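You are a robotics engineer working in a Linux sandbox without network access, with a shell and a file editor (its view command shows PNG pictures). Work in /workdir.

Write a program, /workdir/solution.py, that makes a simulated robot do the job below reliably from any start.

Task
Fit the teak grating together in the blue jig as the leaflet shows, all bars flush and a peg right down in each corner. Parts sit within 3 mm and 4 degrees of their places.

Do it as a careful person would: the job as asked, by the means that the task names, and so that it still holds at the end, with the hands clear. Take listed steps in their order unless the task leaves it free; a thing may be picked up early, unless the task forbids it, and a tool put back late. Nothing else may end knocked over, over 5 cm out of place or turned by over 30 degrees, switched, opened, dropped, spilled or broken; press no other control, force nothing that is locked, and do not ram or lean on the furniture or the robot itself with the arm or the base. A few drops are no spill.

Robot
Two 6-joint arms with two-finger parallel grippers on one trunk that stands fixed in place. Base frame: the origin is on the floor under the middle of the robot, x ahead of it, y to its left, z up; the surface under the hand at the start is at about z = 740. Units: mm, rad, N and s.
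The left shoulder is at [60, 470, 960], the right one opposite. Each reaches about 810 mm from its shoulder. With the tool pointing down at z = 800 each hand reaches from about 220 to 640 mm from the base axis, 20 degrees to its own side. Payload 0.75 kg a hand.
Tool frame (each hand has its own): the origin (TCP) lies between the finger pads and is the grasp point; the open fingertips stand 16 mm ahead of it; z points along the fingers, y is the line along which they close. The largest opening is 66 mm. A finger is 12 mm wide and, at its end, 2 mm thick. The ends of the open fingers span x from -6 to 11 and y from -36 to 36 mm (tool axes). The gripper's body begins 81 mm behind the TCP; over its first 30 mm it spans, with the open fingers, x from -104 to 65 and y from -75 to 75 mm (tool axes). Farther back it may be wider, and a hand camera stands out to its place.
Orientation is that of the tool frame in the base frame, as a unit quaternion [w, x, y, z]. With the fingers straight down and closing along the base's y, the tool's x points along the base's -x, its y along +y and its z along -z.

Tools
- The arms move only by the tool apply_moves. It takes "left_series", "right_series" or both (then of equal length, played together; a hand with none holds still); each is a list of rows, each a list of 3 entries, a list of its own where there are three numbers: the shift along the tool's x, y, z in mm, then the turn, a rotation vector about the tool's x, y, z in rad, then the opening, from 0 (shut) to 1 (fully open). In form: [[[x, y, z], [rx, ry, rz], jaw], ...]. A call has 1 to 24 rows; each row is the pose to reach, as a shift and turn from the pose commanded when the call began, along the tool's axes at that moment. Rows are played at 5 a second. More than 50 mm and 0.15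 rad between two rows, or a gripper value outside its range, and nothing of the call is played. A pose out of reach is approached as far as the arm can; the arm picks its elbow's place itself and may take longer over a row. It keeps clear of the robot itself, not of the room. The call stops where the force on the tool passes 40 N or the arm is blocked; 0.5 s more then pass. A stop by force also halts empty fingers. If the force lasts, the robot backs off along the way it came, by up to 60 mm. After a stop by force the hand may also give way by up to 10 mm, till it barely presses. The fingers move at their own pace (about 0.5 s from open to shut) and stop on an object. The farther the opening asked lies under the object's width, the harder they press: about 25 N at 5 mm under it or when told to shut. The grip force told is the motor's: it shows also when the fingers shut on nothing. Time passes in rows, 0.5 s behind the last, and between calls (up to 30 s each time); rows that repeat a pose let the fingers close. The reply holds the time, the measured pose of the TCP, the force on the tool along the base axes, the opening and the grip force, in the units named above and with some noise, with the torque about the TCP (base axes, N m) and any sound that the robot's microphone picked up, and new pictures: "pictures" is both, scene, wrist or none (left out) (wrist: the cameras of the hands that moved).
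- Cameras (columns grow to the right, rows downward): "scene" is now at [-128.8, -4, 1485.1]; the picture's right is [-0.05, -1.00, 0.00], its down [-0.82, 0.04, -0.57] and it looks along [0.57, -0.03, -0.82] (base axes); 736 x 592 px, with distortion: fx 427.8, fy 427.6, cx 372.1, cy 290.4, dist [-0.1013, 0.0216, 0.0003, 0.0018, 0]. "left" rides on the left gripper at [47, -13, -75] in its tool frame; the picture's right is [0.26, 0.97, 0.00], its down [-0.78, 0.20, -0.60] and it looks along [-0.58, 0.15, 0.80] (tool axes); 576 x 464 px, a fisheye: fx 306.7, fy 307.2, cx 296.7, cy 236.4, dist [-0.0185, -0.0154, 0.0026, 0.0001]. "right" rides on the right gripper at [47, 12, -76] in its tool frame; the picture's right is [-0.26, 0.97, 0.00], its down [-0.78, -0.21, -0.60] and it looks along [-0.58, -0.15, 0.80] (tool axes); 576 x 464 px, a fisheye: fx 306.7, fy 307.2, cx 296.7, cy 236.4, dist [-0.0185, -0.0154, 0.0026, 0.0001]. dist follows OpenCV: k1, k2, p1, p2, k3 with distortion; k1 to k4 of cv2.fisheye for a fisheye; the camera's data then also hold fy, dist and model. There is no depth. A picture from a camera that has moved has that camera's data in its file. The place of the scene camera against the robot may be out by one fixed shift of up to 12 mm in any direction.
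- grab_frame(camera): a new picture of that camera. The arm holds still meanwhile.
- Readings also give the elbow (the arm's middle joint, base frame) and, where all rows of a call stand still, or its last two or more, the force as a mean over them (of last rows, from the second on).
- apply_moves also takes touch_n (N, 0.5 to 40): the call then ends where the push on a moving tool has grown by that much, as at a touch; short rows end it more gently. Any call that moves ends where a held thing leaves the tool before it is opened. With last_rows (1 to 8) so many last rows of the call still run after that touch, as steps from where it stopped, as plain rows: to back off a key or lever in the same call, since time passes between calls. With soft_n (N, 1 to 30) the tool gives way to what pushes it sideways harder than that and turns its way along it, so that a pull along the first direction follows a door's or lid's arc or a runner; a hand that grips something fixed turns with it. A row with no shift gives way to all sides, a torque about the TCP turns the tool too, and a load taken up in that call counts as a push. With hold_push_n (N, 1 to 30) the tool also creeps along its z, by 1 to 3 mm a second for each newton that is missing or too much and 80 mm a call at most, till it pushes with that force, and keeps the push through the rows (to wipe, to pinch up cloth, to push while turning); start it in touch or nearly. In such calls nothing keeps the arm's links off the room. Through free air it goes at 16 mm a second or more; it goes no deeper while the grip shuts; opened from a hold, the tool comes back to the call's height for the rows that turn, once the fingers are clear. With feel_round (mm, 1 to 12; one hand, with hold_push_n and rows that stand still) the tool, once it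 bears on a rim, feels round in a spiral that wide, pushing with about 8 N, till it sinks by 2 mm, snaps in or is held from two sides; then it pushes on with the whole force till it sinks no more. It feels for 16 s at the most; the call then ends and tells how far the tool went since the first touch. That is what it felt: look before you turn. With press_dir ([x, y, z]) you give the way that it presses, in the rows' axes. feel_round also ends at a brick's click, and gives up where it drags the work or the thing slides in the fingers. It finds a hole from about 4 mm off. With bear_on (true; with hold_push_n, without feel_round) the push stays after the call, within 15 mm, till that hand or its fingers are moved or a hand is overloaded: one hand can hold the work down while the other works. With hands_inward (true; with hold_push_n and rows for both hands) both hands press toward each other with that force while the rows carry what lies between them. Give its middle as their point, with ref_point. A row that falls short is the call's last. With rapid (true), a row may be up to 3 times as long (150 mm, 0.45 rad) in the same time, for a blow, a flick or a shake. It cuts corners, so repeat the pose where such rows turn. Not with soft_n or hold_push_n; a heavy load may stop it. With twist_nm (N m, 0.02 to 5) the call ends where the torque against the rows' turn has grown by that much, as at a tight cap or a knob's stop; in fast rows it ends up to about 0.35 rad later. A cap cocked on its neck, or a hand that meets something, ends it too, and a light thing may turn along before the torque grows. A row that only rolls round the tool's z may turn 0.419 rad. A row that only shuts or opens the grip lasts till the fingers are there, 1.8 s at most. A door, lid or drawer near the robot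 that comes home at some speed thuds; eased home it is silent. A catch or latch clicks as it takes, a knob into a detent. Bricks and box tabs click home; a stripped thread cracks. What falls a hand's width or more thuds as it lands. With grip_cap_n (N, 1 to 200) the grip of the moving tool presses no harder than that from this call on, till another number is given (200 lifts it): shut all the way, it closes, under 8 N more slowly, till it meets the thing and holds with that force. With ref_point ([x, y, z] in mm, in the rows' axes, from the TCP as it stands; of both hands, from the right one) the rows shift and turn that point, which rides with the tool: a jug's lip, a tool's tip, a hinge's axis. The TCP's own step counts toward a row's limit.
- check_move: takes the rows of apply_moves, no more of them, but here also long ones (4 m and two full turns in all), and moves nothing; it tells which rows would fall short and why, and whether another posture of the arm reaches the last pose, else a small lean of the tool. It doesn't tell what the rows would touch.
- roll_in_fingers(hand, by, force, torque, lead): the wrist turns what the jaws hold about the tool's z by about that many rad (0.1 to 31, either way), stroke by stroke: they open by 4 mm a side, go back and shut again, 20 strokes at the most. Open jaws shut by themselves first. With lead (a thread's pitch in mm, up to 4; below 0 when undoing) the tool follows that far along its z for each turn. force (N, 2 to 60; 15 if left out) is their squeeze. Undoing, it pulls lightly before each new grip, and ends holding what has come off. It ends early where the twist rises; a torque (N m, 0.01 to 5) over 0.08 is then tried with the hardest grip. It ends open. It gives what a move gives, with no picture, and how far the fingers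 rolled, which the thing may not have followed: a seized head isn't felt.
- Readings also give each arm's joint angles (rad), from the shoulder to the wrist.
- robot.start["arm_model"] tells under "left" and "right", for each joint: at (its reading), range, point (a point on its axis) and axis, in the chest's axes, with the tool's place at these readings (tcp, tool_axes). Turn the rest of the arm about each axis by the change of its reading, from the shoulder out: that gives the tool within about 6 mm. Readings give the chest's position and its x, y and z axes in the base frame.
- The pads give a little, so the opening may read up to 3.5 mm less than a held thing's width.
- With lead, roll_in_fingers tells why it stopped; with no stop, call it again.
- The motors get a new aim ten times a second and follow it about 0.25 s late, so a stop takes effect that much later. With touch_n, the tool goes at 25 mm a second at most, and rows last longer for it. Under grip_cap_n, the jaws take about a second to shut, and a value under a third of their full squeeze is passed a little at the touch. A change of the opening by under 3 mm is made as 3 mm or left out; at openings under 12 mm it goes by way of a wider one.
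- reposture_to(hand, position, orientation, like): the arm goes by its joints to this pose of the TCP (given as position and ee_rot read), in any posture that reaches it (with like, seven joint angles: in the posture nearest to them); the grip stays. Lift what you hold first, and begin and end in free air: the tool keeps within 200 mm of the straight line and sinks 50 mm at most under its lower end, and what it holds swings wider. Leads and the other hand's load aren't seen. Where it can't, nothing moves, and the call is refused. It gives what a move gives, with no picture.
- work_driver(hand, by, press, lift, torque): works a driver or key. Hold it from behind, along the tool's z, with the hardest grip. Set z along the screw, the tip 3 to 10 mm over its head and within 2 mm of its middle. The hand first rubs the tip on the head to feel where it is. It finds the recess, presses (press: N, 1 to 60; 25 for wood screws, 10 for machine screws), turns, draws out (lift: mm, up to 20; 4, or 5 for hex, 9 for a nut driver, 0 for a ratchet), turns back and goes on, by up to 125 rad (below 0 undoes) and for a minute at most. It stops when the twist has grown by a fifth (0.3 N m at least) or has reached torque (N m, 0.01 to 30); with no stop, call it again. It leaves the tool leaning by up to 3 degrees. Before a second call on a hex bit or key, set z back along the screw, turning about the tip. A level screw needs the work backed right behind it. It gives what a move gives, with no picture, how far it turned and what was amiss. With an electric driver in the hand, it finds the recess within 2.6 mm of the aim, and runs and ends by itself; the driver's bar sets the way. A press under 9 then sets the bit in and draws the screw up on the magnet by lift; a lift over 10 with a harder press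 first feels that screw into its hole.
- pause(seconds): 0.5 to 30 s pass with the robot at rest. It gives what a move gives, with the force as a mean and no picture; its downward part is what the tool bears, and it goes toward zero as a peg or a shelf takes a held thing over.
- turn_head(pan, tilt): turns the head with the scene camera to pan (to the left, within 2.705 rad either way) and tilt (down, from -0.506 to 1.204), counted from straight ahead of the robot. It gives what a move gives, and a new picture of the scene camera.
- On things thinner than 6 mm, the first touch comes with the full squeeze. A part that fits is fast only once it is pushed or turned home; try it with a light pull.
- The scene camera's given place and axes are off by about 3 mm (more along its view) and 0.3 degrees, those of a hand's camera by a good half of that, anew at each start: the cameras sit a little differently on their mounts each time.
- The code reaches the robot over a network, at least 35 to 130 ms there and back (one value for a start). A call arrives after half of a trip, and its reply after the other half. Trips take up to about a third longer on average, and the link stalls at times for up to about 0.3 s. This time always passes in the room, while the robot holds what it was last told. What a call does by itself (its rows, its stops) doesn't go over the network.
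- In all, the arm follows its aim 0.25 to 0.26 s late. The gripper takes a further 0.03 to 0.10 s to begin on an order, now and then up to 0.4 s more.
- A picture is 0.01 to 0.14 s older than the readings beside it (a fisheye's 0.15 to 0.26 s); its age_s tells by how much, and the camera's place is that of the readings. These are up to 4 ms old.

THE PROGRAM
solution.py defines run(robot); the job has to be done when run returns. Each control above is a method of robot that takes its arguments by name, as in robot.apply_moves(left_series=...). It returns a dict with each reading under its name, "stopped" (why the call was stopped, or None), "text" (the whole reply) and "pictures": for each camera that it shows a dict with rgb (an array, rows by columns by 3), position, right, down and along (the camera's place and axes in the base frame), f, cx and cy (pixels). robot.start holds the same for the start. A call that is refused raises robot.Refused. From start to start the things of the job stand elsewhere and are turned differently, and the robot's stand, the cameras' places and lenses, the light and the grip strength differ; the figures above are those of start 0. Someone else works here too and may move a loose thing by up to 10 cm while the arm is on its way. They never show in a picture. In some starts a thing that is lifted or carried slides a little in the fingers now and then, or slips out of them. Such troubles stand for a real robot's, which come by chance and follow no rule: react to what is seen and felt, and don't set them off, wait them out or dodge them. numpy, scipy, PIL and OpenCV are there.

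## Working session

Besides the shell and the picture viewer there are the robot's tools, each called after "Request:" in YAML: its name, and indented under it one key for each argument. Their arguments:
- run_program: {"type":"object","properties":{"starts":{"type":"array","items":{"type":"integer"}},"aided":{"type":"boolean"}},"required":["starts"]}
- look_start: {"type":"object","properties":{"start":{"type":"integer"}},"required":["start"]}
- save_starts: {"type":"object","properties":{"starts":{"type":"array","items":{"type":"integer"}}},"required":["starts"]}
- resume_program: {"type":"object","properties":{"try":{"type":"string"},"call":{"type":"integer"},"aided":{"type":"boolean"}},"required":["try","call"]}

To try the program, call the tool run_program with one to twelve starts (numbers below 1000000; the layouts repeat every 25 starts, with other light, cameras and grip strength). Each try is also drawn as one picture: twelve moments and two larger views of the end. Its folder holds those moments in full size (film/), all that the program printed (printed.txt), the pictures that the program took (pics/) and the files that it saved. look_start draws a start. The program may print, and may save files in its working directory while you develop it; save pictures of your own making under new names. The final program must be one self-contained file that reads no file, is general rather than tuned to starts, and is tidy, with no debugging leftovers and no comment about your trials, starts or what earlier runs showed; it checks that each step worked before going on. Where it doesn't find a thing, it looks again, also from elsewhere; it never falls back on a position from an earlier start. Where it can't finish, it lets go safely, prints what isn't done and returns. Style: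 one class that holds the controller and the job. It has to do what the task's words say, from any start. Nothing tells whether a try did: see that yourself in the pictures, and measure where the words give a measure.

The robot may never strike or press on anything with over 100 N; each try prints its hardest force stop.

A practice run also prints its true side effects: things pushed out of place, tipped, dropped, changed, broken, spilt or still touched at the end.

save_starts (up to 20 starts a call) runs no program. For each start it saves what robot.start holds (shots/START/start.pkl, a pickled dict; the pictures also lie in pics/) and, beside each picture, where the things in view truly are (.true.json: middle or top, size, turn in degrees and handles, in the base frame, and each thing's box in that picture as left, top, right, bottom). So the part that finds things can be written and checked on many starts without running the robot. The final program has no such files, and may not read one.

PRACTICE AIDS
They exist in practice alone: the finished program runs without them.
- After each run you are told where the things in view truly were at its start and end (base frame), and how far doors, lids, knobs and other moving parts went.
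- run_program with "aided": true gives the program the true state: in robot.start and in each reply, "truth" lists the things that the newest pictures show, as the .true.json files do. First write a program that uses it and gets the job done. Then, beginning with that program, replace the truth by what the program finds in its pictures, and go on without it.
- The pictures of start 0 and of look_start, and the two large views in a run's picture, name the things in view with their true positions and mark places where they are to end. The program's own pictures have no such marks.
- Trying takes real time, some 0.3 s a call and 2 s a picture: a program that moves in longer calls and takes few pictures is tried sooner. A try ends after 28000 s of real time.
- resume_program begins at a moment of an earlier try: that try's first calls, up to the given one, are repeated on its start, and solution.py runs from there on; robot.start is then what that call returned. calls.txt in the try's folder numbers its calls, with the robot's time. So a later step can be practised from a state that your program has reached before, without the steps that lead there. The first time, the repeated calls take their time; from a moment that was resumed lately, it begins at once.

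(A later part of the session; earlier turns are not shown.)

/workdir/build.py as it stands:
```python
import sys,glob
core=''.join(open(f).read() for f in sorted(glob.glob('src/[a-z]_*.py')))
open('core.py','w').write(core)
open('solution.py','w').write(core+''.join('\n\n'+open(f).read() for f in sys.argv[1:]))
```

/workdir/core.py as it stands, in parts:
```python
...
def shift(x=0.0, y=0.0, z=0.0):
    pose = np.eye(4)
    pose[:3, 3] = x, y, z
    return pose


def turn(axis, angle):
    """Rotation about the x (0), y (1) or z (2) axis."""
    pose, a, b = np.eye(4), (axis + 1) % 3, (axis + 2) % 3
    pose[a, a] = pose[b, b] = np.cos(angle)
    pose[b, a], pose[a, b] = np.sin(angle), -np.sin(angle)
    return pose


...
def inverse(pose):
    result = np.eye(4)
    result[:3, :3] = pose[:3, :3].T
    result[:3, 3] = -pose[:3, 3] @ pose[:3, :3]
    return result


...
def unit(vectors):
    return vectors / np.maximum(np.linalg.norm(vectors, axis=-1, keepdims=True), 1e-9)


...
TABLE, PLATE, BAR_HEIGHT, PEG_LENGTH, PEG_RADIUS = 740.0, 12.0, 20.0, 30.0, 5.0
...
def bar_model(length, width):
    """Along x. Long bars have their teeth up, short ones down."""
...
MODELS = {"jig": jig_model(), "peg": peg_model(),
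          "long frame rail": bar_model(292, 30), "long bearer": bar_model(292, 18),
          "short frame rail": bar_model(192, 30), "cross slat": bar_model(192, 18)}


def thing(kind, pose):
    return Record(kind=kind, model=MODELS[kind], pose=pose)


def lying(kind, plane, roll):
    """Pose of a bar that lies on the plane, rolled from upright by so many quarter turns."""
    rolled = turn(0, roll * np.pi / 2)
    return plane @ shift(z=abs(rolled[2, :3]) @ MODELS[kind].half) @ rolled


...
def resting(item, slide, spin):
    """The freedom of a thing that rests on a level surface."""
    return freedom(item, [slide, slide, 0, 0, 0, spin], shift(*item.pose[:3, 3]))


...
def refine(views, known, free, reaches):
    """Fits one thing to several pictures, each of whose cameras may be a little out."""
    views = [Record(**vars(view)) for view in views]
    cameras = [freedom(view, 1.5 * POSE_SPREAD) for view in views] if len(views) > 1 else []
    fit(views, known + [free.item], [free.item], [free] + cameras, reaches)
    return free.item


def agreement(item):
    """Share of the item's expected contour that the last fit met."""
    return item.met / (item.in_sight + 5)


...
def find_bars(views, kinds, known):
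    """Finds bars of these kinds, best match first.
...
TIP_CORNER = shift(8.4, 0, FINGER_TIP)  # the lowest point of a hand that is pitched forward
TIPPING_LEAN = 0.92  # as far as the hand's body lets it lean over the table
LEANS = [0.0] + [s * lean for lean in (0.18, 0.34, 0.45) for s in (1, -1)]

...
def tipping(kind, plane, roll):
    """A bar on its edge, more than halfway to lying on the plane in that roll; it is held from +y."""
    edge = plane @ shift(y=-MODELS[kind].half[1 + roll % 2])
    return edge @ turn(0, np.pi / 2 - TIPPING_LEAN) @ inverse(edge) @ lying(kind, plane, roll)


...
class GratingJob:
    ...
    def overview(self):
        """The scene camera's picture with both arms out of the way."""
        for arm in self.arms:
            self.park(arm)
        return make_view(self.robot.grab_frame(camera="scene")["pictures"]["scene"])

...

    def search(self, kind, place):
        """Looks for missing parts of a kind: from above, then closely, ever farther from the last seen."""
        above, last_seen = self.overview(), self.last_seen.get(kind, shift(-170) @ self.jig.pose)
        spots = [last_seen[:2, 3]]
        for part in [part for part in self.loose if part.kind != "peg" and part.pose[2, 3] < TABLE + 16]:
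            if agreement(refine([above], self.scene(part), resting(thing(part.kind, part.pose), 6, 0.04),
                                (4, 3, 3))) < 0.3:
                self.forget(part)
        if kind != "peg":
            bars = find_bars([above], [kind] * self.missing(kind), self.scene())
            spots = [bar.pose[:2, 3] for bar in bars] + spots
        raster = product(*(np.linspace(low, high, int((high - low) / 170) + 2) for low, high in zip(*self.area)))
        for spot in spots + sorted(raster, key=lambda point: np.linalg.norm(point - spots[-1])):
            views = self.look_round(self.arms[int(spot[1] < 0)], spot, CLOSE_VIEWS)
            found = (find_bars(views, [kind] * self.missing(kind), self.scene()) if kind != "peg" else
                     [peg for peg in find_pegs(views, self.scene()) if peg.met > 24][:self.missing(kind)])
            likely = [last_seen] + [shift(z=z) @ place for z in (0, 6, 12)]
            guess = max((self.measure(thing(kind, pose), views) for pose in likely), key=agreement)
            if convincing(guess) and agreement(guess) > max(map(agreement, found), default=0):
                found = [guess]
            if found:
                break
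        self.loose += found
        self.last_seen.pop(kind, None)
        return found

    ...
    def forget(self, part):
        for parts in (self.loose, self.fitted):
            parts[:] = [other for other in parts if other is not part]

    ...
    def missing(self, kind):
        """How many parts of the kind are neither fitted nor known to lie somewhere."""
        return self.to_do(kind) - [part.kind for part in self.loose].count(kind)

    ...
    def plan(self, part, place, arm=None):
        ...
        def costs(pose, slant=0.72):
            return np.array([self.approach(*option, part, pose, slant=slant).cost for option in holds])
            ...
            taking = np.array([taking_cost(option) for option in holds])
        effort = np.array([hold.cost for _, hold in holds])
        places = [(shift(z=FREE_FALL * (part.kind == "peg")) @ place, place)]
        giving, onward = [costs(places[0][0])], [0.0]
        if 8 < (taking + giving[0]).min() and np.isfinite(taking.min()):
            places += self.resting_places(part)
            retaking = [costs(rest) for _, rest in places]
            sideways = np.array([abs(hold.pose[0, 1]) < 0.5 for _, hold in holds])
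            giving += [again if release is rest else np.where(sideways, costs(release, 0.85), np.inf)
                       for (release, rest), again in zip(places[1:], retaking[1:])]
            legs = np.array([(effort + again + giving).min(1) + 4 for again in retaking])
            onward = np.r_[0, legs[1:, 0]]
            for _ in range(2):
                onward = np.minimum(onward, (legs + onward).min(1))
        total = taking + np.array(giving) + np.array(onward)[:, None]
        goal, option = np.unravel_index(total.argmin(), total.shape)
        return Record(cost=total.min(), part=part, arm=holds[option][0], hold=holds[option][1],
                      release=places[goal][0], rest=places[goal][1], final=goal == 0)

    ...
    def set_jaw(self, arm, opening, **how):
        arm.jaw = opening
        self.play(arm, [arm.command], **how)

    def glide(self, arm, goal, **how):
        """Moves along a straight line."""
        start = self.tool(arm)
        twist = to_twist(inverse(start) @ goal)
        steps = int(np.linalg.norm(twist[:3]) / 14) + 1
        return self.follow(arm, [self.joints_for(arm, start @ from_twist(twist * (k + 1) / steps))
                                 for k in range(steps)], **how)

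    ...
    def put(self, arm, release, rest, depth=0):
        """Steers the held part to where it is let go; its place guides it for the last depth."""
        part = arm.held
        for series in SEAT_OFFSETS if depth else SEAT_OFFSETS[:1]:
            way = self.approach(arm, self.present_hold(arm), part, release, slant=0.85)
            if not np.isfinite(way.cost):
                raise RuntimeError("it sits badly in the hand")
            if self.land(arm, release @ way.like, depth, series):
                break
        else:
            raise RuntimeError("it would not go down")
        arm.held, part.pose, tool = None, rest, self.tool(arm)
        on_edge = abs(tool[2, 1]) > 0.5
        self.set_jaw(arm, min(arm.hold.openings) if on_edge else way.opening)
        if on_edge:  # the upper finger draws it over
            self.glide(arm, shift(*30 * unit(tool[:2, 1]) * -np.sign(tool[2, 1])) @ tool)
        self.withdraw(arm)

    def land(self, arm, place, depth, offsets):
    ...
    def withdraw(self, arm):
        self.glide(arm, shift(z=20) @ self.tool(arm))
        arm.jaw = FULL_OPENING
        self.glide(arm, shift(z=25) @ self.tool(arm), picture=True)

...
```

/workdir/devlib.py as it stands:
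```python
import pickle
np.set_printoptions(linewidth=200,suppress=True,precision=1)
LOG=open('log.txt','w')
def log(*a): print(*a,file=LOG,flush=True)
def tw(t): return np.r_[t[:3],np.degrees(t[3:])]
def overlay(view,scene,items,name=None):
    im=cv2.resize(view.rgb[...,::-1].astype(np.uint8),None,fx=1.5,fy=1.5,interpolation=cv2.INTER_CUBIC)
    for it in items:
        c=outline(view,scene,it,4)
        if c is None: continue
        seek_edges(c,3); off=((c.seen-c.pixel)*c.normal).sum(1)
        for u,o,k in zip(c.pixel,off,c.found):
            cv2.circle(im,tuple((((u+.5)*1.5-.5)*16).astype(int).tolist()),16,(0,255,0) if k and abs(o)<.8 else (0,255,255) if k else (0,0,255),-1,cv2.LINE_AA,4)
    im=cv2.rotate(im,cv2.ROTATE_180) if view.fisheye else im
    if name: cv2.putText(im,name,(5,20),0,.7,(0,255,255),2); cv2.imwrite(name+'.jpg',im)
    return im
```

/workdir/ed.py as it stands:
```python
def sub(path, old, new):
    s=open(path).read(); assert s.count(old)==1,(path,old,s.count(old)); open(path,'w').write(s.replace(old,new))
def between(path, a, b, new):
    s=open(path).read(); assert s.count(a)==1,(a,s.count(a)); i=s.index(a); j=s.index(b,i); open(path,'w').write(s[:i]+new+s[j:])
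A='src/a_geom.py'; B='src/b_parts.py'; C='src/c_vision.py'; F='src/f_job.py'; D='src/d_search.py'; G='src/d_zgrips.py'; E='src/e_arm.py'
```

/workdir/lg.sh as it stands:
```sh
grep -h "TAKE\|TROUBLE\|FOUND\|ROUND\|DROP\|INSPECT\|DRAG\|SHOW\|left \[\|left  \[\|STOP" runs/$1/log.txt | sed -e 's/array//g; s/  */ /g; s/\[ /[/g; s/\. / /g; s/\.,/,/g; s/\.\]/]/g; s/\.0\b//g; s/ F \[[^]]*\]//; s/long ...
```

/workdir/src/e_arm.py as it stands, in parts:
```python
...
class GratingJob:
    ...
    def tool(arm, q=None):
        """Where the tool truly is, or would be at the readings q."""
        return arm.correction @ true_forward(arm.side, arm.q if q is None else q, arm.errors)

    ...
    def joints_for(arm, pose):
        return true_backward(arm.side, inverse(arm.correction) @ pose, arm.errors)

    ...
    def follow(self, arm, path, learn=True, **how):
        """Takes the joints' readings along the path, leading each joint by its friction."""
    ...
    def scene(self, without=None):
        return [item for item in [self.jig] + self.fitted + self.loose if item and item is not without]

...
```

```bash
cd /workdir; cp -r src src_032.bak; cat > /tmp/e1.py <<'EOF'
from ed import *
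sub(G,'''TIPPING_LEAN = 0.92  # as far as the hand's body lets it lean over the table
''','''TIPPING_LEAN = 0.79  # as far as the hand's body lets it lean over the table
SWEEP = 36.0  # how far the hand moves sideways to draw a bar over
''')
sub(G,'''    """A bar on its edge, more than halfway to lying on the plane in that roll; it is held from +y."""
    edge = plane @ shift(y=-MODELS[kind].half[1 + roll % 2])
    return edge @ turn(0, np.pi / 2 - TIPPING_LEAN) @ inverse(edge) @ lying(kind, plane, roll)
''','''    """A bar on its edge, halfway to lying on the plane in that roll; it is held from +y."""
    edge = plane @ shift(y=-MODELS[kind].half[1 + roll % 2])
    return edge @ shift(y=-10) @ turn(0, np.pi / 2 - TIPPING_LEAN) @ inverse(edge) @ lying(kind, plane, roll)


def sweep(release, rest, share=1.0):
    """The sideways move that draws a bar from its edge over to where it rests."""
    return shift(*share * SWEEP * unit((rest - release)[:2, 3]))
''')
sub(F,'''            giving += [again if release is rest else np.where(sideways, costs(release, 0.85), np.inf)
                       for (release, rest), again in zip(places[1:], retaking[1:])]
''','''            giving += [again if release is rest else np.where(sideways, 0, np.inf)
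                       + np.maximum(costs(release, 0.85), costs(sweep(release, rest) @ release, 0.85))
                       for (release, rest), again in zip(places[1:], retaking[1:])]
''')
sub(F,'''        on_edge = abs(tool[2, 1]) > 0.5
        self.set_jaw(arm, min(arm.hold.openings) if on_edge else way.opening)
        if on_edge:  # the upper finger draws it over
            self.glide(arm, shift(*30 * unit(tool[:2, 1]) * -np.sign(tool[2, 1])) @ tool)
        self.withdraw(arm)
''','''        if abs(tool[2, 1]) > 0.5:  # it is on its edge: the jaws open while the upper finger draws it over
            arm.jaw = min(arm.hold.openings)
            self.follow(arm, [self.joints_for(arm, sweep(release, rest, share) @ tool)
                              for share in (0.25, 0.5, 0.75, 1)], learn=False, shut_rows=3)
        else:
            self.set_jaw(arm, way.opening)
        self.withdraw(arm)
''')
between(F,'''    def search(self, kind, place):''','''        raster = product(''','''    def review(self):
        """Checks the loose bars from above and finds those that have moved.

        Bars of a kind that was lost need a closer look first, and are returned.
        """
        above = self.overview()
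        for part in [part for part in self.loose if part.kind != "peg" and part.pose[2, 3] < TABLE + 16]:
            seen = refine([above], self.scene(part), resting(thing(part.kind, part.pose), 6, 0.04), (4, 3, 3))
            if seen.in_sight > 15 and agreement(seen) < 0.3:
                self.forget(part)
        kinds = [kind for kind in BARS for _ in range(self.missing(kind))]
        bars = find_bars([above], kinds, self.scene()) if kinds else []
        self.loose += [bar for bar in bars if bar.kind not in self.last_seen]
        return [bar for bar in bars if bar.kind in self.last_seen]

    def search(self, kind, place):
        """Looks for missing parts of a kind: from above, then closely, ever farther from the last seen."""
        last_seen = self.last_seen.setdefault(kind, shift(-170) @ self.jig.pose)
        spots = [bar.pose[:2, 3] for bar in self.review() if bar.kind == kind] + [last_seen[:2, 3]]
''')
sub(B,'''          "short frame rail": bar_model(192, 30), "cross slat": bar_model(192, 18)}
''','''          "short frame rail": bar_model(192, 30), "cross slat": bar_model(192, 18)}
BARS = [kind for kind in MODELS if kind not in ("jig", "peg")]
''')
sub(F,'''        self.last_seen.pop(kind, None)
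''','''        del self.last_seen[kind]
''')
EOF
python /tmp/e1.py; grep -n "review\|last_seen" src/*.py
```

```text
src/e_arm.py:40:        self.steps, self.last_seen = leaflet_steps(), {}
src/f_job.py:111:    def review(self):
src/f_job.py:123:        self.loose += [bar for bar in bars if bar.kind not in self.last_seen]
src/f_job.py:124:        return [bar for bar in bars if bar.kind in self.last_seen]
src/f_job.py:128:        last_seen = self.last_seen.setdefault(kind, shift(-170) @ self.jig.pose)
src/f_job.py:129:        spots = [bar.pose[:2, 3] for bar in self.review() if bar.kind == kind] + [last_seen[:2, 3]]
src/f_job.py:135:            likely = [last_seen] + [shift(z=z) @ place for z in (0, 6, 12)]
src/f_job.py:142:        del self.last_seen[kind]
src/f_job.py:156:        self.last_seen[part.kind] = part.pose
src/f_job.py:545:        if self.missing(kind) and (kind in self.last_seen or not parts):
```

```bash
cd /workdir; python build.py devlib.py devrun.py; python -c "import core"; cat t11.py | head -40
```

```text
import core
from core import *
import pickle,time,sys
np.set_printoptions(linewidth=200,suppress=True,precision=1)
def setup(s):
    D=pickle.load(open(f'runs/009_start{s}/data.pkl','rb')); v=make_view(D['scene'])
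    J=GratingJob(Record(start=D['start'])); J.jig=thing('jig',D['jig']); J.fixtures=[find_leaflet(v,J.jig)]
    for a,b in zip(J.arms,D['arms']): a.errors=b.errors.copy(); a.errors[6:9]*=[1.8,1.35,1]
    J.loose=[thing(k,p) for k,p in pickle.load(open(f'/tmp/loose{s}.pkl','rb'))]
    pts=np.concatenate([carry(p.pose,cage(-p.model.half,p.model.half,999)) for p in J.loose])[:,:2]; J.area=pts.min(0),pts.max(0)
    return J
def chain(J,parts,place):
    o=''
    for k in range(6):
        plan=min([J.plan(p,place) for p in parts],key=lambda p:p.cost); parts=[plan.part]; kind=plan.part.kind
        if not np.isfinite(plan.cost): o+='FAIL'; break
        h=inverse(plan.hold.face)@plan.hold.pose@TIP; lean=(plan.part.pose@J.approach(plan.arm,plan.hold,plan.part,plan.part.pose,plan.hold.leans).tool)[2,1]
        o+=f"{plan.arm.name[0].upper()}{'t' if plan.hold.width==31.2 else ''}{abs(h[0,3]):.0f}/{np.arctan2(h[0,2]+h[1,2],-h[2,2]):.2f}"+(f"l{abs(lean):.2f}" if abs(lean)>.05 else '')+f"({plan.cost:.0f})"
        p=plan.part.pose
        if kind!='peg' and p[2,3]<757: J.vacated.append((plan.part.model.half[0],shift(*p[:2,3],TABLE)@turn(2,heading(p[:2,0]))))
        plan.part.pose=plan.rest
        if plan.final: break
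        o+='>' if plan.release is plan.rest else '^'
    return plan,o
if __name__=='__main__':
  ROLL=int(sys.argv[2])
  for s in map(int,sys.argv[3:]):
    J=setup(s); t=time.time(); out=[]
    for kind,place in leaflet_steps():
        place=J.jig.pose@place; parts=[p for p in J.loose if p.kind==kind]
        if ROLL:
            if kind=='peg': break
            parts=[min([J.plan(p,place) for p in parts],key=lambda p:p.cost).part]
            parts[0].pose=lying(kind,shift(z=-10)@parts[0].pose,ROLL)
        plan,o=chain(J,parts,place)
        if ROLL: o=''.join(c for c in o if c in 'LRt^>')+o[o.find('('):o.find(')')+1]+('FAIL' if 'FAIL' in o else '')
        plan.part.pose=place; J.loose=[p for p in J.loose if p is not plan.part]; J.fitted.append(plan.part); out.append(o)
    if not ROLL: out=[o if '>' in o or 'F' in o or 'l' in o or 't' in o else o[0] for o in out]
    print(s,J.jig.pose[:2,3].round(),f'{time.time()-t:.0f}s',' '.join(out[:4]),'|',' '.join(out[4:10]),'|',' '.join(out[10:]),flush=True)
```

Request:
run_program:
  starts: [57,58,59,61,75,77]

```text
start 57: the program ran to its end; ended at 1209 s after 460 calls; force stops 0; side effects: none; picture: runs/033_start57/film.png
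truly, at the start (base frame, mm): long frame rail middle [526.0, 340.0, 750.0], turned -2.0 degrees; long bearer middle [597.0, 202.0, 750.0], turned 1.0 degrees; long bearer middle [593.0, 446.0, 750.0], turned 176.0 degrees; long frame rail middle [657.0, 264.0, 750.0], turned 0.0 degrees; short frame rail middle [451.0, -298.0, 750.0], turned -92.0 degrees; cross slat middle [374.0, -237.0, 750.0], turned -107.0 degrees; cross slat middle [507.0, -366.0, 750.0], turned -95.0 degrees; cross slat middle [562.0, -309.0, 750.0], turned -88.0 degrees; cross slat middle [700.0, -292.0, 750.0], turned -77.0 degrees; short frame rail middle [611.0, -377.0, 750.0], turned -88.0 degrees; oak peg middle [423.0, 216.0, 755.0], turned -3.0 degrees; oak peg middle [444.0, 72.0, 755.0], turned 119.0 degrees; oak peg middle [374.0, -13.0, 755.0], turned 148.0 degrees; oak peg middle [350.0, -89.0, 755.0], turned 93.0 degrees
truly, at the end (base frame, mm): long frame rail middle [646.0, -10.0, 762.0], turned -90.0 degrees; long bearer middle [540.0, -10.0, 762.0], turned -90.0 degrees; long bearer middle [590.0, -10.0, 762.0], turned 90.0 degrees; long frame rail middle [484.0, -10.0, 762.0], turned -90.0 degrees; short frame rail middle [564.0, 121.0, 762.0], turned 0.0 degrees; cross slat middle [565.0, 65.0, 762.0], turned 0.0 degrees; cross slat middle [565.0, -35.0, 762.0], turned 180.0 degrees; cross slat middle [565.0, 15.0, 762.0], turned 180.0 degrees; cross slat middle [565.0, -85.0, 762.0], turned 180.0 degrees; short frame rail middle [565.0, -141.0, 762.0], turned 180.0 degrees; oak peg middle [484.0, 122.0, 767.0], turned -3.0 degrees; oak peg middle [646.0, -142.0, 767.0], turned 161.0 degrees; oak peg middle [646.0, 121.0, 767.0], turned 119.0 degrees
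Part 1: it slipped out of the fingers
The grating is together.
legs 17 seats 19 troubles 1 fitted 14

start 58: the program ran to its end; ended at 1303 s after 489 calls; force stops 0; side effects: none; picture: runs/033_start58/film.png
truly, at the start (base frame, mm): long frame rail middle [505.0, 439.0, 750.0], turned 0.0 degrees; long bearer middle [574.0, 297.0, 750.0], turned -6.0 degrees; long bearer middle [497.0, 518.0, 750.0], turned -177.0 degrees; long frame rail middle [560.0, 384.0, 750.0], turned -1.0 degrees; short frame rail middle [466.0, -255.0, 750.0], turned -89.0 degrees; cross slat middle [397.0, -168.0, 750.0], turned 88.0 degrees; cross slat middle [508.0, -230.0, 750.0], turned -90.0 degrees; cross slat middle [570.0, -289.0, 750.0], turned -88.0 degrees; cross slat middle [735.0, -257.0, 750.0], turned 89.0 degrees; short frame rail middle [642.0, -207.0, 750.0], turned -107.0 degrees; oak peg middle [425.0, 185.0, 755.0], turned -155.0 degrees; oak peg middle [349.0, 181.0, 755.0], turned -148.0 degrees; oak peg middle [338.0, 96.0, 755.0], turned 95.0 degrees; oak peg middle [364.0, -27.0, 755.0], turned 131.0 degrees
truly, at the end (base frame, mm): long frame rail middle [646.0, 90.0, 762.0], turned -90.0 degrees; long bearer middle [590.0, 90.0, 762.0], turned -90.0 degrees; long bearer middle [540.0, 90.0, 762.0], turned 90.0 degrees; long frame rail middle [484.0, 90.0, 762.0], turned -90.0 degrees; short frame rail middle [564.0, -41.0, 762.0], turned 180.0 degrees; cross slat middle [565.0, 115.0, 762.0], turned 180.0 degrees; cross slat middle [565.0, 165.0, 762.0], turned 0.0 degrees; cross slat middle [565.0, 65.0, 762.0], turned 0.0 degrees; cross slat middle [565.0, 15.0, 762.0], turned 180.0 degrees; short frame rail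 middle [565.0, 221.0, 762.0], turned 0.0 degrees; oak peg middle [484.0, 221.0, 767.0], turned -154.0 degrees; oak peg middle [645.0, -41.0, 767.0], turned 85.0 degrees; oak peg middle [646.0, 221.0, 767.0], turned 175.0 degrees
Part 1: it is not where it was
Part 10: no grip could take it, so it was slid aside
The grating is together.
legs 19 seats 21 troubles 1 fitted 14

start 59: the program ran to its end; ended at 1194 s after 462 calls; force stops 0; side effects: none; picture: runs/033_start59/film.png
truly, at the start (base frame, mm): long frame rail middle [499.0, 414.0, 750.0], turned 0.0 degrees; long bearer middle [457.0, 251.0, 750.0], turned -4.0 degrees; long bearer middle [522.0, 554.0, 750.0], turned -150.0 degrees; long frame rail middle [455.0, 330.0, 750.0], turned 0.0 degrees; short frame rail middle [401.0, -268.0, 750.0], turned -94.0 degrees; cross slat middle [323.0, -282.0, 750.0], turned -97.0 degrees; cross slat middle [452.0, -294.0, 750.0], turned -93.0 degrees; cross slat middle [495.0, -246.0, 750.0], turned 88.0 degrees; cross slat middle [692.0, -337.0, 750.0], turned 107.0 degrees; short frame rail middle [588.0, -243.0, 750.0], turned -77.0 degrees; oak peg middle [303.0, 183.0, 755.0], turned -48.0 degrees; oak peg middle [307.0, 148.0, 755.0], turned 71.0 degrees; oak peg middle [310.0, 10.0, 755.0], turned -42.0 degrees; oak peg middle [309.0, 39.0, 755.0], turned -140.0 degrees
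truly, at the end (base frame, mm): long frame rail middle [434.0, 40.0, 762.0], turned -90.0 degrees; long bearer middle [490.0, 40.0, 762.0], turned -90.0 degrees; long bearer middle [540.0, 40.0, 762.0], turned 90.0 degrees; long frame rail middle [596.0, 40.0, 762.0], turned 90.0 degrees; short frame rail middle [514.0, 171.0, 762.0], turned 0.0 degrees; cross slat middle [515.0, 15.0, 762.0], turned 0.0 degrees; cross slat middle [515.0, 65.0, 762.0], turned 0.0 degrees; cross slat middle [515.0, 115.0, 762.0], turned 180.0 degrees; cross slat middle [515.0, -35.0, 762.0], turned 180.0 degrees; short frame rail middle [514.0, -91.0, 762.0], turned 180.0 degrees; oak peg middle [434.0, -91.0, 767.0], turned -120.0 degrees; oak peg middle [595.0, -91.0, 767.0], turned 27.0 degrees; oak peg middle [596.0, 171.0, 767.0], turned -13.0 degrees; oak peg middle [433.0, 172.0, 767.0], turned -108.0 degrees
Part 8: it is not where it was
The grating is together.
legs 18 seats 18 troubles 1 fitted 14

start 61: the program ran to its end; ended at 1138 s after 434 calls; force stops 0; side effects: none; picture: runs/033_start61/film.png
truly, at the start (base frame, mm): long frame rail middle [529.0, 426.0, 750.0], turned 3.0 degrees; long bearer middle [470.0, 147.0, 750.0], turned -175.0 degrees; long bearer middle [514.0, 314.0, 750.0], turned -25.0 degrees; long frame rail middle [457.0, 205.0, 750.0], turned 0.0 degrees; short frame rail middle [361.0, -374.0, 750.0], turned -98.0 degrees; cross slat middle [299.0, -352.0, 750.0], turned -91.0 degrees; cross slat middle [429.0, -367.0, 750.0], turned -93.0 degrees; cross slat middle [513.0, -496.0, 750.0], turned -76.0 degrees; cross slat middle [724.0, -441.0, 750.0], turned -85.0 degrees; short frame rail middle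 [591.0, -339.0, 750.0], turned -89.0 degrees; oak peg middle [368.0, 12.0, 755.0], turned 133.0 degrees; oak peg middle [296.0, -103.0, 755.0], turned -49.0 degrees; oak peg middle [391.0, -124.0, 755.0], turned 44.0 degrees; oak peg middle [328.0, -228.0, 755.0], turned 87.0 degrees
truly, at the end (base frame, mm): long frame rail middle [434.0, -60.0, 762.0], turned -90.0 degrees; long bearer middle [540.0, -60.0, 762.0], turned 90.0 degrees; long bearer middle [490.0, -60.0, 762.0], turned -90.0 degrees; long frame rail middle [596.0, -60.0, 762.0], turned -90.0 degrees; short frame rail middle [515.0, -191.0, 762.0], turned 180.0 degrees; cross slat middle [515.0, -85.0, 762.0], turned 0.0 degrees; cross slat middle [515.0, -35.0, 762.0], turned -180.0 degrees; cross slat middle [515.0, 15.0, 762.0], turned 0.0 degrees; cross slat middle [515.0, -135.0, 762.0], turned 0.0 degrees; short frame rail middle [515.0, 71.0, 762.0], turned 0.0 degrees; oak peg middle [596.0, -191.0, 767.0], turned 103.0 degrees; oak peg middle [434.0, 70.0, 767.0], turned -22.0 degrees; oak peg middle [596.0, 71.0, 767.0], turned 42.0 degrees; oak peg middle [435.0, -191.0, 767.0], turned 134.0 degrees
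Part 6: the fingers did not shut on it
The grating is together.
legs 17 seats 18 troubles 1 fitted 14

start 75: the program ran to its end; ended at 1191 s after 466 calls; force stops 0; side effects: none; picture: runs/033_start75/film.png
truly, at the start (base frame, mm): long frame rail middle [544.0, 458.0, 750.0], turned 178.0 degrees; long bearer middle [620.0, 349.0, 750.0], turned 20.0 degrees; long bearer middle [367.0, 254.0, 750.0], turned 80.0 degrees; long frame rail middle [566.0, 219.0, 750.0], turned 5.0 degrees; short frame rail middle [406.0, -381.0, 750.0], turned -91.0 degrees; cross slat middle [330.0, -278.0, 750.0], turned -89.0 degrees; cross slat middle [462.0, -420.0, 750.0], turned -93.0 degrees; cross slat middle [514.0, -415.0, 750.0], turned -90.0 degrees; cross slat middle [752.0, -430.0, 750.0], turned -46.0 degrees; short frame rail middle [573.0, -386.0, 750.0], turned -85.0 degrees; oak peg middle [348.0, 15.0, 755.0], turned -90.0 degrees; oak peg middle [381.0, -53.0, 755.0], turned -30.0 degrees; oak peg middle [326.0, -124.0, 755.0], turned 51.0 degrees; oak peg middle [486.0, -279.0, 755.0], turned 47.0 degrees
truly, at the end (base frame, mm): long frame rail middle [596.0, -60.0, 762.0], turned 90.0 degrees; long bearer middle [490.0, -60.0, 762.0], turned -90.0 degrees; long bearer middle [540.0, -60.0, 762.0], turned 90.0 degrees; long frame rail middle [434.0, -60.0, 762.0], turned -90.0 degrees; short frame rail middle [514.0, 71.0, 762.0], turned -180.0 degrees; cross slat middle [515.0, -85.0, 762.0], turned 0.0 degrees; cross slat middle [515.0, -35.0, 762.0], turned -180.0 degrees; cross slat middle [515.0, 15.0, 762.0], turned 0.0 degrees; cross slat middle [514.0, -135.0, 762.0], turned 0.0 degrees; short frame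 rail middle [514.0, -191.0, 762.0], turned -180.0 degrees; oak peg middle [596.0, -191.0, 767.0], turned -121.0 degrees; oak peg middle [433.0, 71.0, 767.0], turned -15.0 degrees; oak peg middle [596.0, 71.0, 767.0], turned 78.0 degrees; oak peg middle [434.0, -191.0, 767.0], turned 47.0 degrees
Part 5: it is not where it was
The grating is together.
legs 18 seats 20 troubles 1 fitted 14

start 77: the program ran to its end; ended at 1277 s after 485 calls; force stops 0; side effects: none; picture: runs/033_start77/film.png
truly, at the start (base frame, mm): long frame rail middle [584.0, 338.0, 750.0], turned -5.0 degrees; long bearer middle [527.0, 207.0, 750.0], turned -5.0 degrees; long bearer middle [581.0, 469.0, 750.0], turned -13.0 degrees; long frame rail middle [550.0, 280.0, 750.0], turned 0.0 degrees; short frame rail middle [438.0, -300.0, 750.0], turned -89.0 degrees; cross slat middle [377.0, -147.0, 750.0], turned 94.0 degrees; cross slat middle [520.0, -304.0, 750.0], turned 84.0 degrees; cross slat middle [375.0, -439.0, 750.0], turned 88.0 degrees; cross slat middle [718.0, -204.0, 750.0], turned 105.0 degrees; short frame rail middle [602.0, -357.0, 750.0], turned -102.0 degrees; oak peg middle [434.0, 115.0, 755.0], turned -166.0 degrees; oak peg middle [371.0, -4.0, 755.0], turned -138.0 degrees; oak peg middle [430.0, -117.0, 755.0], turned -39.0 degrees; oak peg middle [415.0, -174.0, 755.0], turned -52.0 degrees
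truly, at the end (base frame, mm): long frame rail middle [646.0, -10.0, 762.0], turned -90.0 degrees; long bearer middle [540.0, -10.0, 762.0], turned -90.0 degrees; long bearer middle [590.0, -10.0, 762.0], turned -90.0 degrees; long frame rail middle [484.0, -10.0, 762.0], turned -90.0 degrees; short frame rail middle [564.0, -141.0, 762.0], turned -180.0 degrees; cross slat middle [565.0, 65.0, 762.0], turned -180.0 degrees; cross slat middle [565.0, 15.0, 762.0], turned 0.0 degrees; cross slat middle [565.0, -35.0, 762.0], turned 0.0 degrees; cross slat middle [565.0, -85.0, 762.0], turned 0.0 degrees; short frame rail middle [564.0, 121.0, 762.0], turned 0.0 degrees; oak peg middle [484.0, 121.0, 767.0], turned -170.0 degrees; oak peg middle [646.0, 121.0, 767.0], turned -82.0 degrees; oak peg middle [646.0, -141.0, 767.0], turned -102.0 degrees
Part 10: no grip could take it, so it was slid aside
Part 10: no grip could take it, so it was slid aside
The grating is together.
legs 16 seats 20 troubles 0 fitted 14
```

View /workdir/runs/033_start57/film.png

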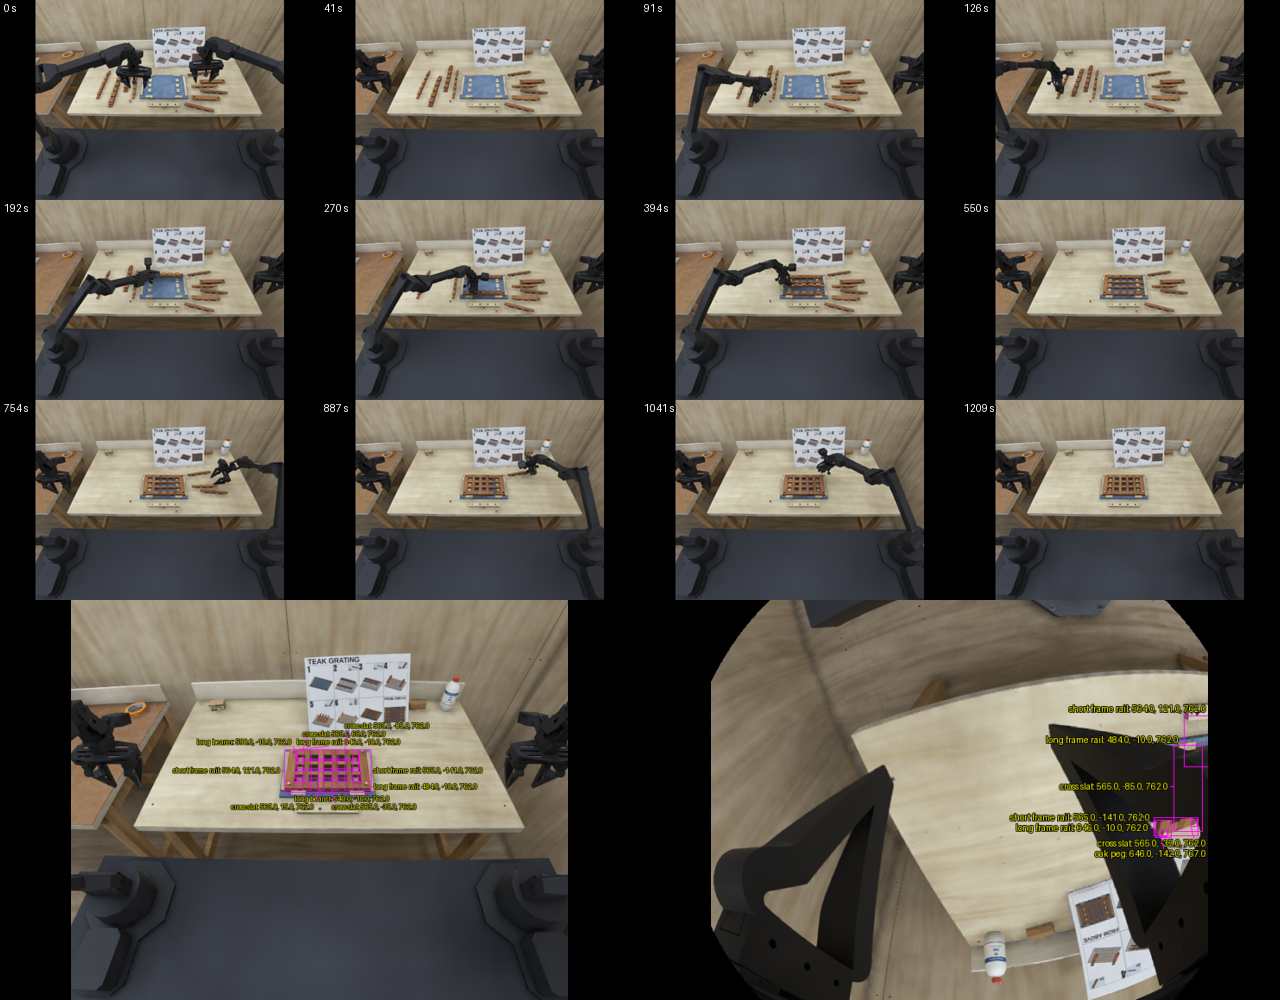

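```bash
cd /workdir; ls runs/033_start57 | head -5; ls runs/033_start57/film runs/033_start57/pics | tail -30; for s in 57 58 59 61 75 77; do echo == $s; bash lg.sh 033_start$s 170 | grep -v "^TAKE.*final\|left"; done
```

```text
calls.txt
film
film.png
l001.jpg
l002.jpg
489_right.json
489_right.png
490_right.json
490_right.png
491_right.json
491_right.png
492_right.json
492_right.png
495_right.json
495_right.png
497_right.json
497_right.png
498_right.json
498_right.png
499_right.json
499_right.png
501_right.json
501_right.png
502_right.json
502_right.png
506_right.json
506_right.png
507_right.json
507_right.png
509_right.json
509_right.png
511_left.json
511_left.png
513_right.json
513_right.png
== 57
TROUBLE it slipped out of the fingers at [526.9 339.1 785 ] call 29
ROUND 1 [528 339.3] []
FOUND [(([625, 335, 751]), ([-0, -0, 1]), '914/1172')]
SHOW
INSPECT 278/286 392/433
INSPECT 281/287 395/431 299/305 340/351
TAKE 4 SR [456.9 -303.1 750 ] roll 0 right STAGE cost 6.8 at [-47.5 0 0.9] pitch 0.25 w 30 lean -0 call 158 t434
INSPECT 220/225 334/355 223/236 259/262 92/106 106/132
TAKE 6 CS [379.1 -242.1 750 ] roll 0 right STAGE cost 7.2 at [-49.5 0 0.6] pitch 0.05 w 18 lean -0 call 237 t625
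INSPECT 110/110 207/208 114/114 129/130 93/99 100/144 105/110 118/119 116/119 104/110
INSPECT 110/110 203/206 112/112 129/130 88/98 101/131 107/111 115/116 120/122 106/111 3/8 3/8 12/14 12/14
== 58
TROUBLE it is not where it was at [505 446 750] call 21
ROUND 1 [586 443.4] []
FOUND [(([588, 440, 750]), ([0, 0, 1]), '1294/1387')]
INSPECT 284/291 345/395
INSPECT 281/288 364/401 293/308 305/312
TAKE 4 SR [641.9 -205.8 750 ] roll 0 right STAGE cost 7.2 at [-45.5 0 1.2] pitch 0.45 w 30 lean -0 call 123 t364
INSPECT 227/231 303/320 239/243 244/245 102/111 108/129
TAKE 6 CS [507.9 -228.9 750 ] roll 0 right STAGE cost 7.3 at [-45.5 0 1.2] pitch 0.45 w 18 lean 0 call 196 t546
SHOW
TAKE 8 CS [573.2 -285 750 ] roll 0 right STAGE cost 6.8 at [-45.5 0 1.2] pitch 0.45 w 18 lean -0 call 279 t753
DRAG CS [739.3 -252.2 750 ] right [-60 0.7 0 ] pitch 0.8 cost 13.7 call 324
ROUND 2 [676.8 -255.6] []
FOUND [(([679, -254, 749]), ([-0, -0, 1]), '772/831')]
INSPECT 139/141 200/213 147/151 152/153 107/115 106/126 100/104 109/110 109/110
TAKE 9 CS [679.2 -254 749.4] roll 0 right STAGE cost 17.1 at [-45.5 0 1.2] pitch 0.45 w 18 lean -0.19 call 344 t937
INSPECT 110/111 186/189 117/118 122/123 100/107 101/122 100/104 109/111 110/110 106/112
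INSPECT 111/111 183/187 116/118 123/125 95/101 99/120 102/106 112/114 109/110 104/111 4/8 2/6 14/14 13/16
== 59
INSPECT 279/293 328/379
INSPECT 278/295 339/382 289/310 337/351
TAKE 4 SR [403.7 -275.2 750 ] roll 0 right STAGE cost 6.3 at [-49.5 0 0.6] pitch 0.05 w 30 lean -0 call 117 t320
INSPECT 229/239 294/307 229/243 269/271 89/108 109/132
TAKE 6 CS [499.5 -252.8 750 ] roll 0 right STAGE cost 6.3 at [-49.5 0 0.6] pitch 0.05 w 18 lean -0 call 206 t521
TAKE 7 CS [456.2 -301.2 750 ] roll 0 right STAGE cost 5.3 at [-49.5 0 0.6] pitch 0.05 w 18 lean -0 call 260 t654
TROUBLE it is not where it was at [456.2 -301.2 750 ] call 261
ROUND 1 [422.7 -242.4] []
FOUND [(([425, -240, 750]), ([-0, -0, 1]), '728/820')]
INSPECT 199/207 267/276 197/209 226/227 92/106 105/126 100/103
TAKE 7 CS [423.5 -240.4 750 ] roll 0 right STAGE cost 5.3 at [-49.5 0 0.6] pitch 0.05 w 18 lean -0 call 271 t711
INSPECT 111/111 179/181 112/113 129/130 90/111 103/125 99/104 108/110 108/110 106/111
INSPECT 112/112 174/177 113/114 129/130 89/100 97/121 100/106 106/107 108/110 105/110 3/6 2/6 15/16 14/16
== 61
INSPECT 276/287 374/406
INSPECT 271/283 379/413 282/300 339/352
TAKE 4 SR [593.8 -346.1 750 ] roll 0 right STAGE cost 6.4 at [-49.5 0 0.6] pitch 0.05 w 30 lean -0 call 148 t394
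TROUBLE the fingers did not shut on it at [363.3 -379 750 ] call 199
ROUND 1 [359.7 -440.6] []
FOUND [(([362, -437, 750]), ([-0, -0, 1]), '907/942')]
INSPECT 248/258 338/362 249/263 308/311 116/140
INSPECT 219/226 308/326 221/230 259/261 113/139 94/123
INSPECT 111/111 189/191 109/110 129/129 117/139 101/131 109/112 112/112 111/111 100/103
INSPECT 112/112 190/192 109/110 129/129 112/134 89/124 107/111 111/112 109/110 98/101 2/6 4/8 15/16 13/14
== 75
INSPECT 283/289 375/407
INSPECT 278/289 374/405 290/307 344/353
TAKE 4 SR [411.9 -384.8 750 ] roll 0 right STAGE cost 6.4 at [-49.5 0 0.6] pitch 0.05 w 30 lean -0 call 160 t405
TROUBLE it is not where it was at [411.9 -384.8 750 ] call 161
ROUND 1 [380.8 -480.3] []
FOUND [(([384, -479, 750]), ([-0, -0, 1]), '842/909')]
INSPECT 280/289 365/396 280/303 336/345
TAKE 4 SR [384 -479.4 750 ] roll 0 right STAGE cost 6.6 at [-49.5 0 0.6] pitch 0.05 w 30 lean 0 call 171 t460
INSPECT 219/226 312/323 220/237 258/264 112/135 111/148
INSPECT 108/110 193/195 111/112 127/127 100/123 121/165 105/110 105/109 111/113 96/101
INSPECT 111/111 190/191 112/113 127/127 104/125 112/164 105/110 107/109 112/113 97/101 1/6 5/8 14/16 12/14
== 77
INSPECT 264/279 396/415
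INSPECT 264/278 390/414 296/310 334/343
TAKE 4 SR [607 -354.5 750 ] roll 0 right STAGE cost 6.8 at [-47.5 0 0.9] pitch 0.25 w 30 lean 0 call 127 t344
INSPECT 213/221 320/332 229/237 265/268 102/113 92/112
TAKE 6 CS [384.3 -144.7 750 ] roll 0 right STAGE cost 7.1 at [-49.5 0 0.6] pitch 0.05 w 18 lean -0 call 205 t536
DRAG CS [724.9 -201.8 750 ] right [15.4 -58 0 ] pitch 0.6 cost 26.3 call 301
ROUND 1 [736.8 -251.2] []
FOUND [(([741, -253, 750]), ([-0, 0, 1]), '658/667')]
INSPECT 135/135 213/220 139/143 161/163 99/111 101/121 109/115 118/123 113/114
DRAG CS [740.8 -253.2 750 ] right [-16.2 -57.8 0 ] pitch 0.6 cost 14.4 call 319
ROUND 2 [723.1 -300.9] []
FOUND [(([727, -303, 750]), ([-0, 0, 1]), '724/730')]
INSPECT 136/136 214/219 138/145 163/165 103/115 101/117 109/115 119/122 114/114
INSPECT 112/112 192/194 111/112 128/130 104/115 95/111 111/115 115/120 114/115 100/106
SHOW
INSPECT 112/112 193/195 113/115 128/130 95/104 90/109 107/112 117/120 115/115 103/108 4/8 3/8 16/16 9/14
```

```bash
cd /workdir; ls runs/033_start57/film; python - <<'EOF'
import cv2,glob,numpy as np
rows=[]
for s in (57,58,77):
    f=sorted(glob.glob(f'runs/033_start{s}/pics/*_right.png'),key=lambda p:int(p.split('/')[-1].split('_')[0]))[-1]
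    im=cv2.rotate(cv2.imread(f),cv2.ROTATE_180)
    rows.append(cv2.resize(im[0:330,60:500],None,fx=1.2,fy=1.2))
cv2.imwrite('v/m1.jpg',np.hstack(rows))
EOF
```

```text
00_0s.png
01_41s.png
02_91s.png
03_126s.png
04_192s.png
05_270s.png
06_394s.png
07_550s.png
08_754s.png
09_887s.png
10_1041s.png
11_1209s.png
```

View /workdir/v/m1.jpg

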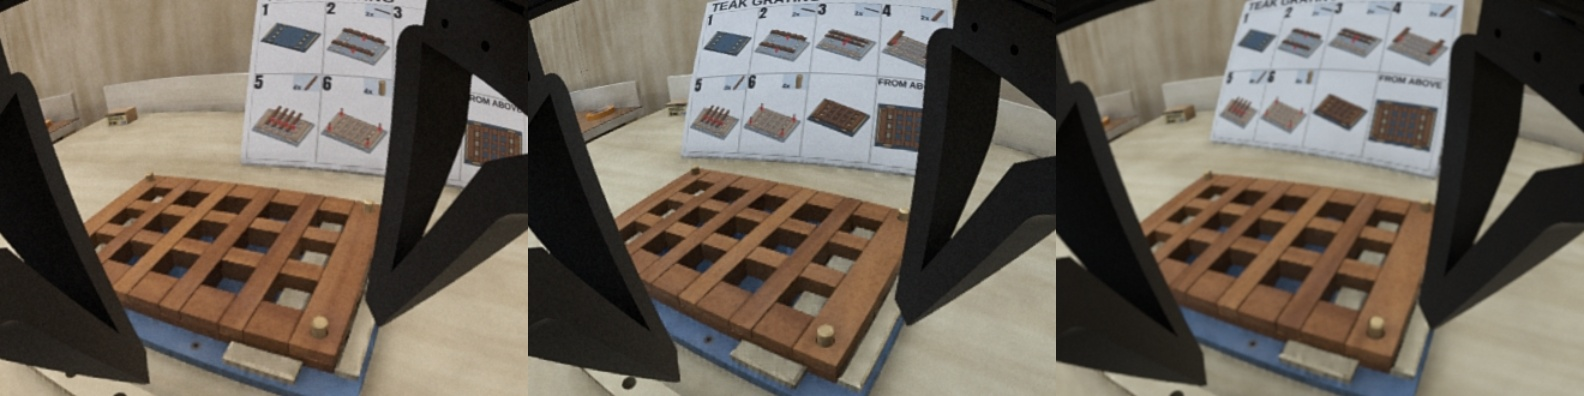

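```bash
cd /workdir; cp -r src src_033.bak; python build.py devlib.py devrun.py devstress.py
```

```text
(no output)
```

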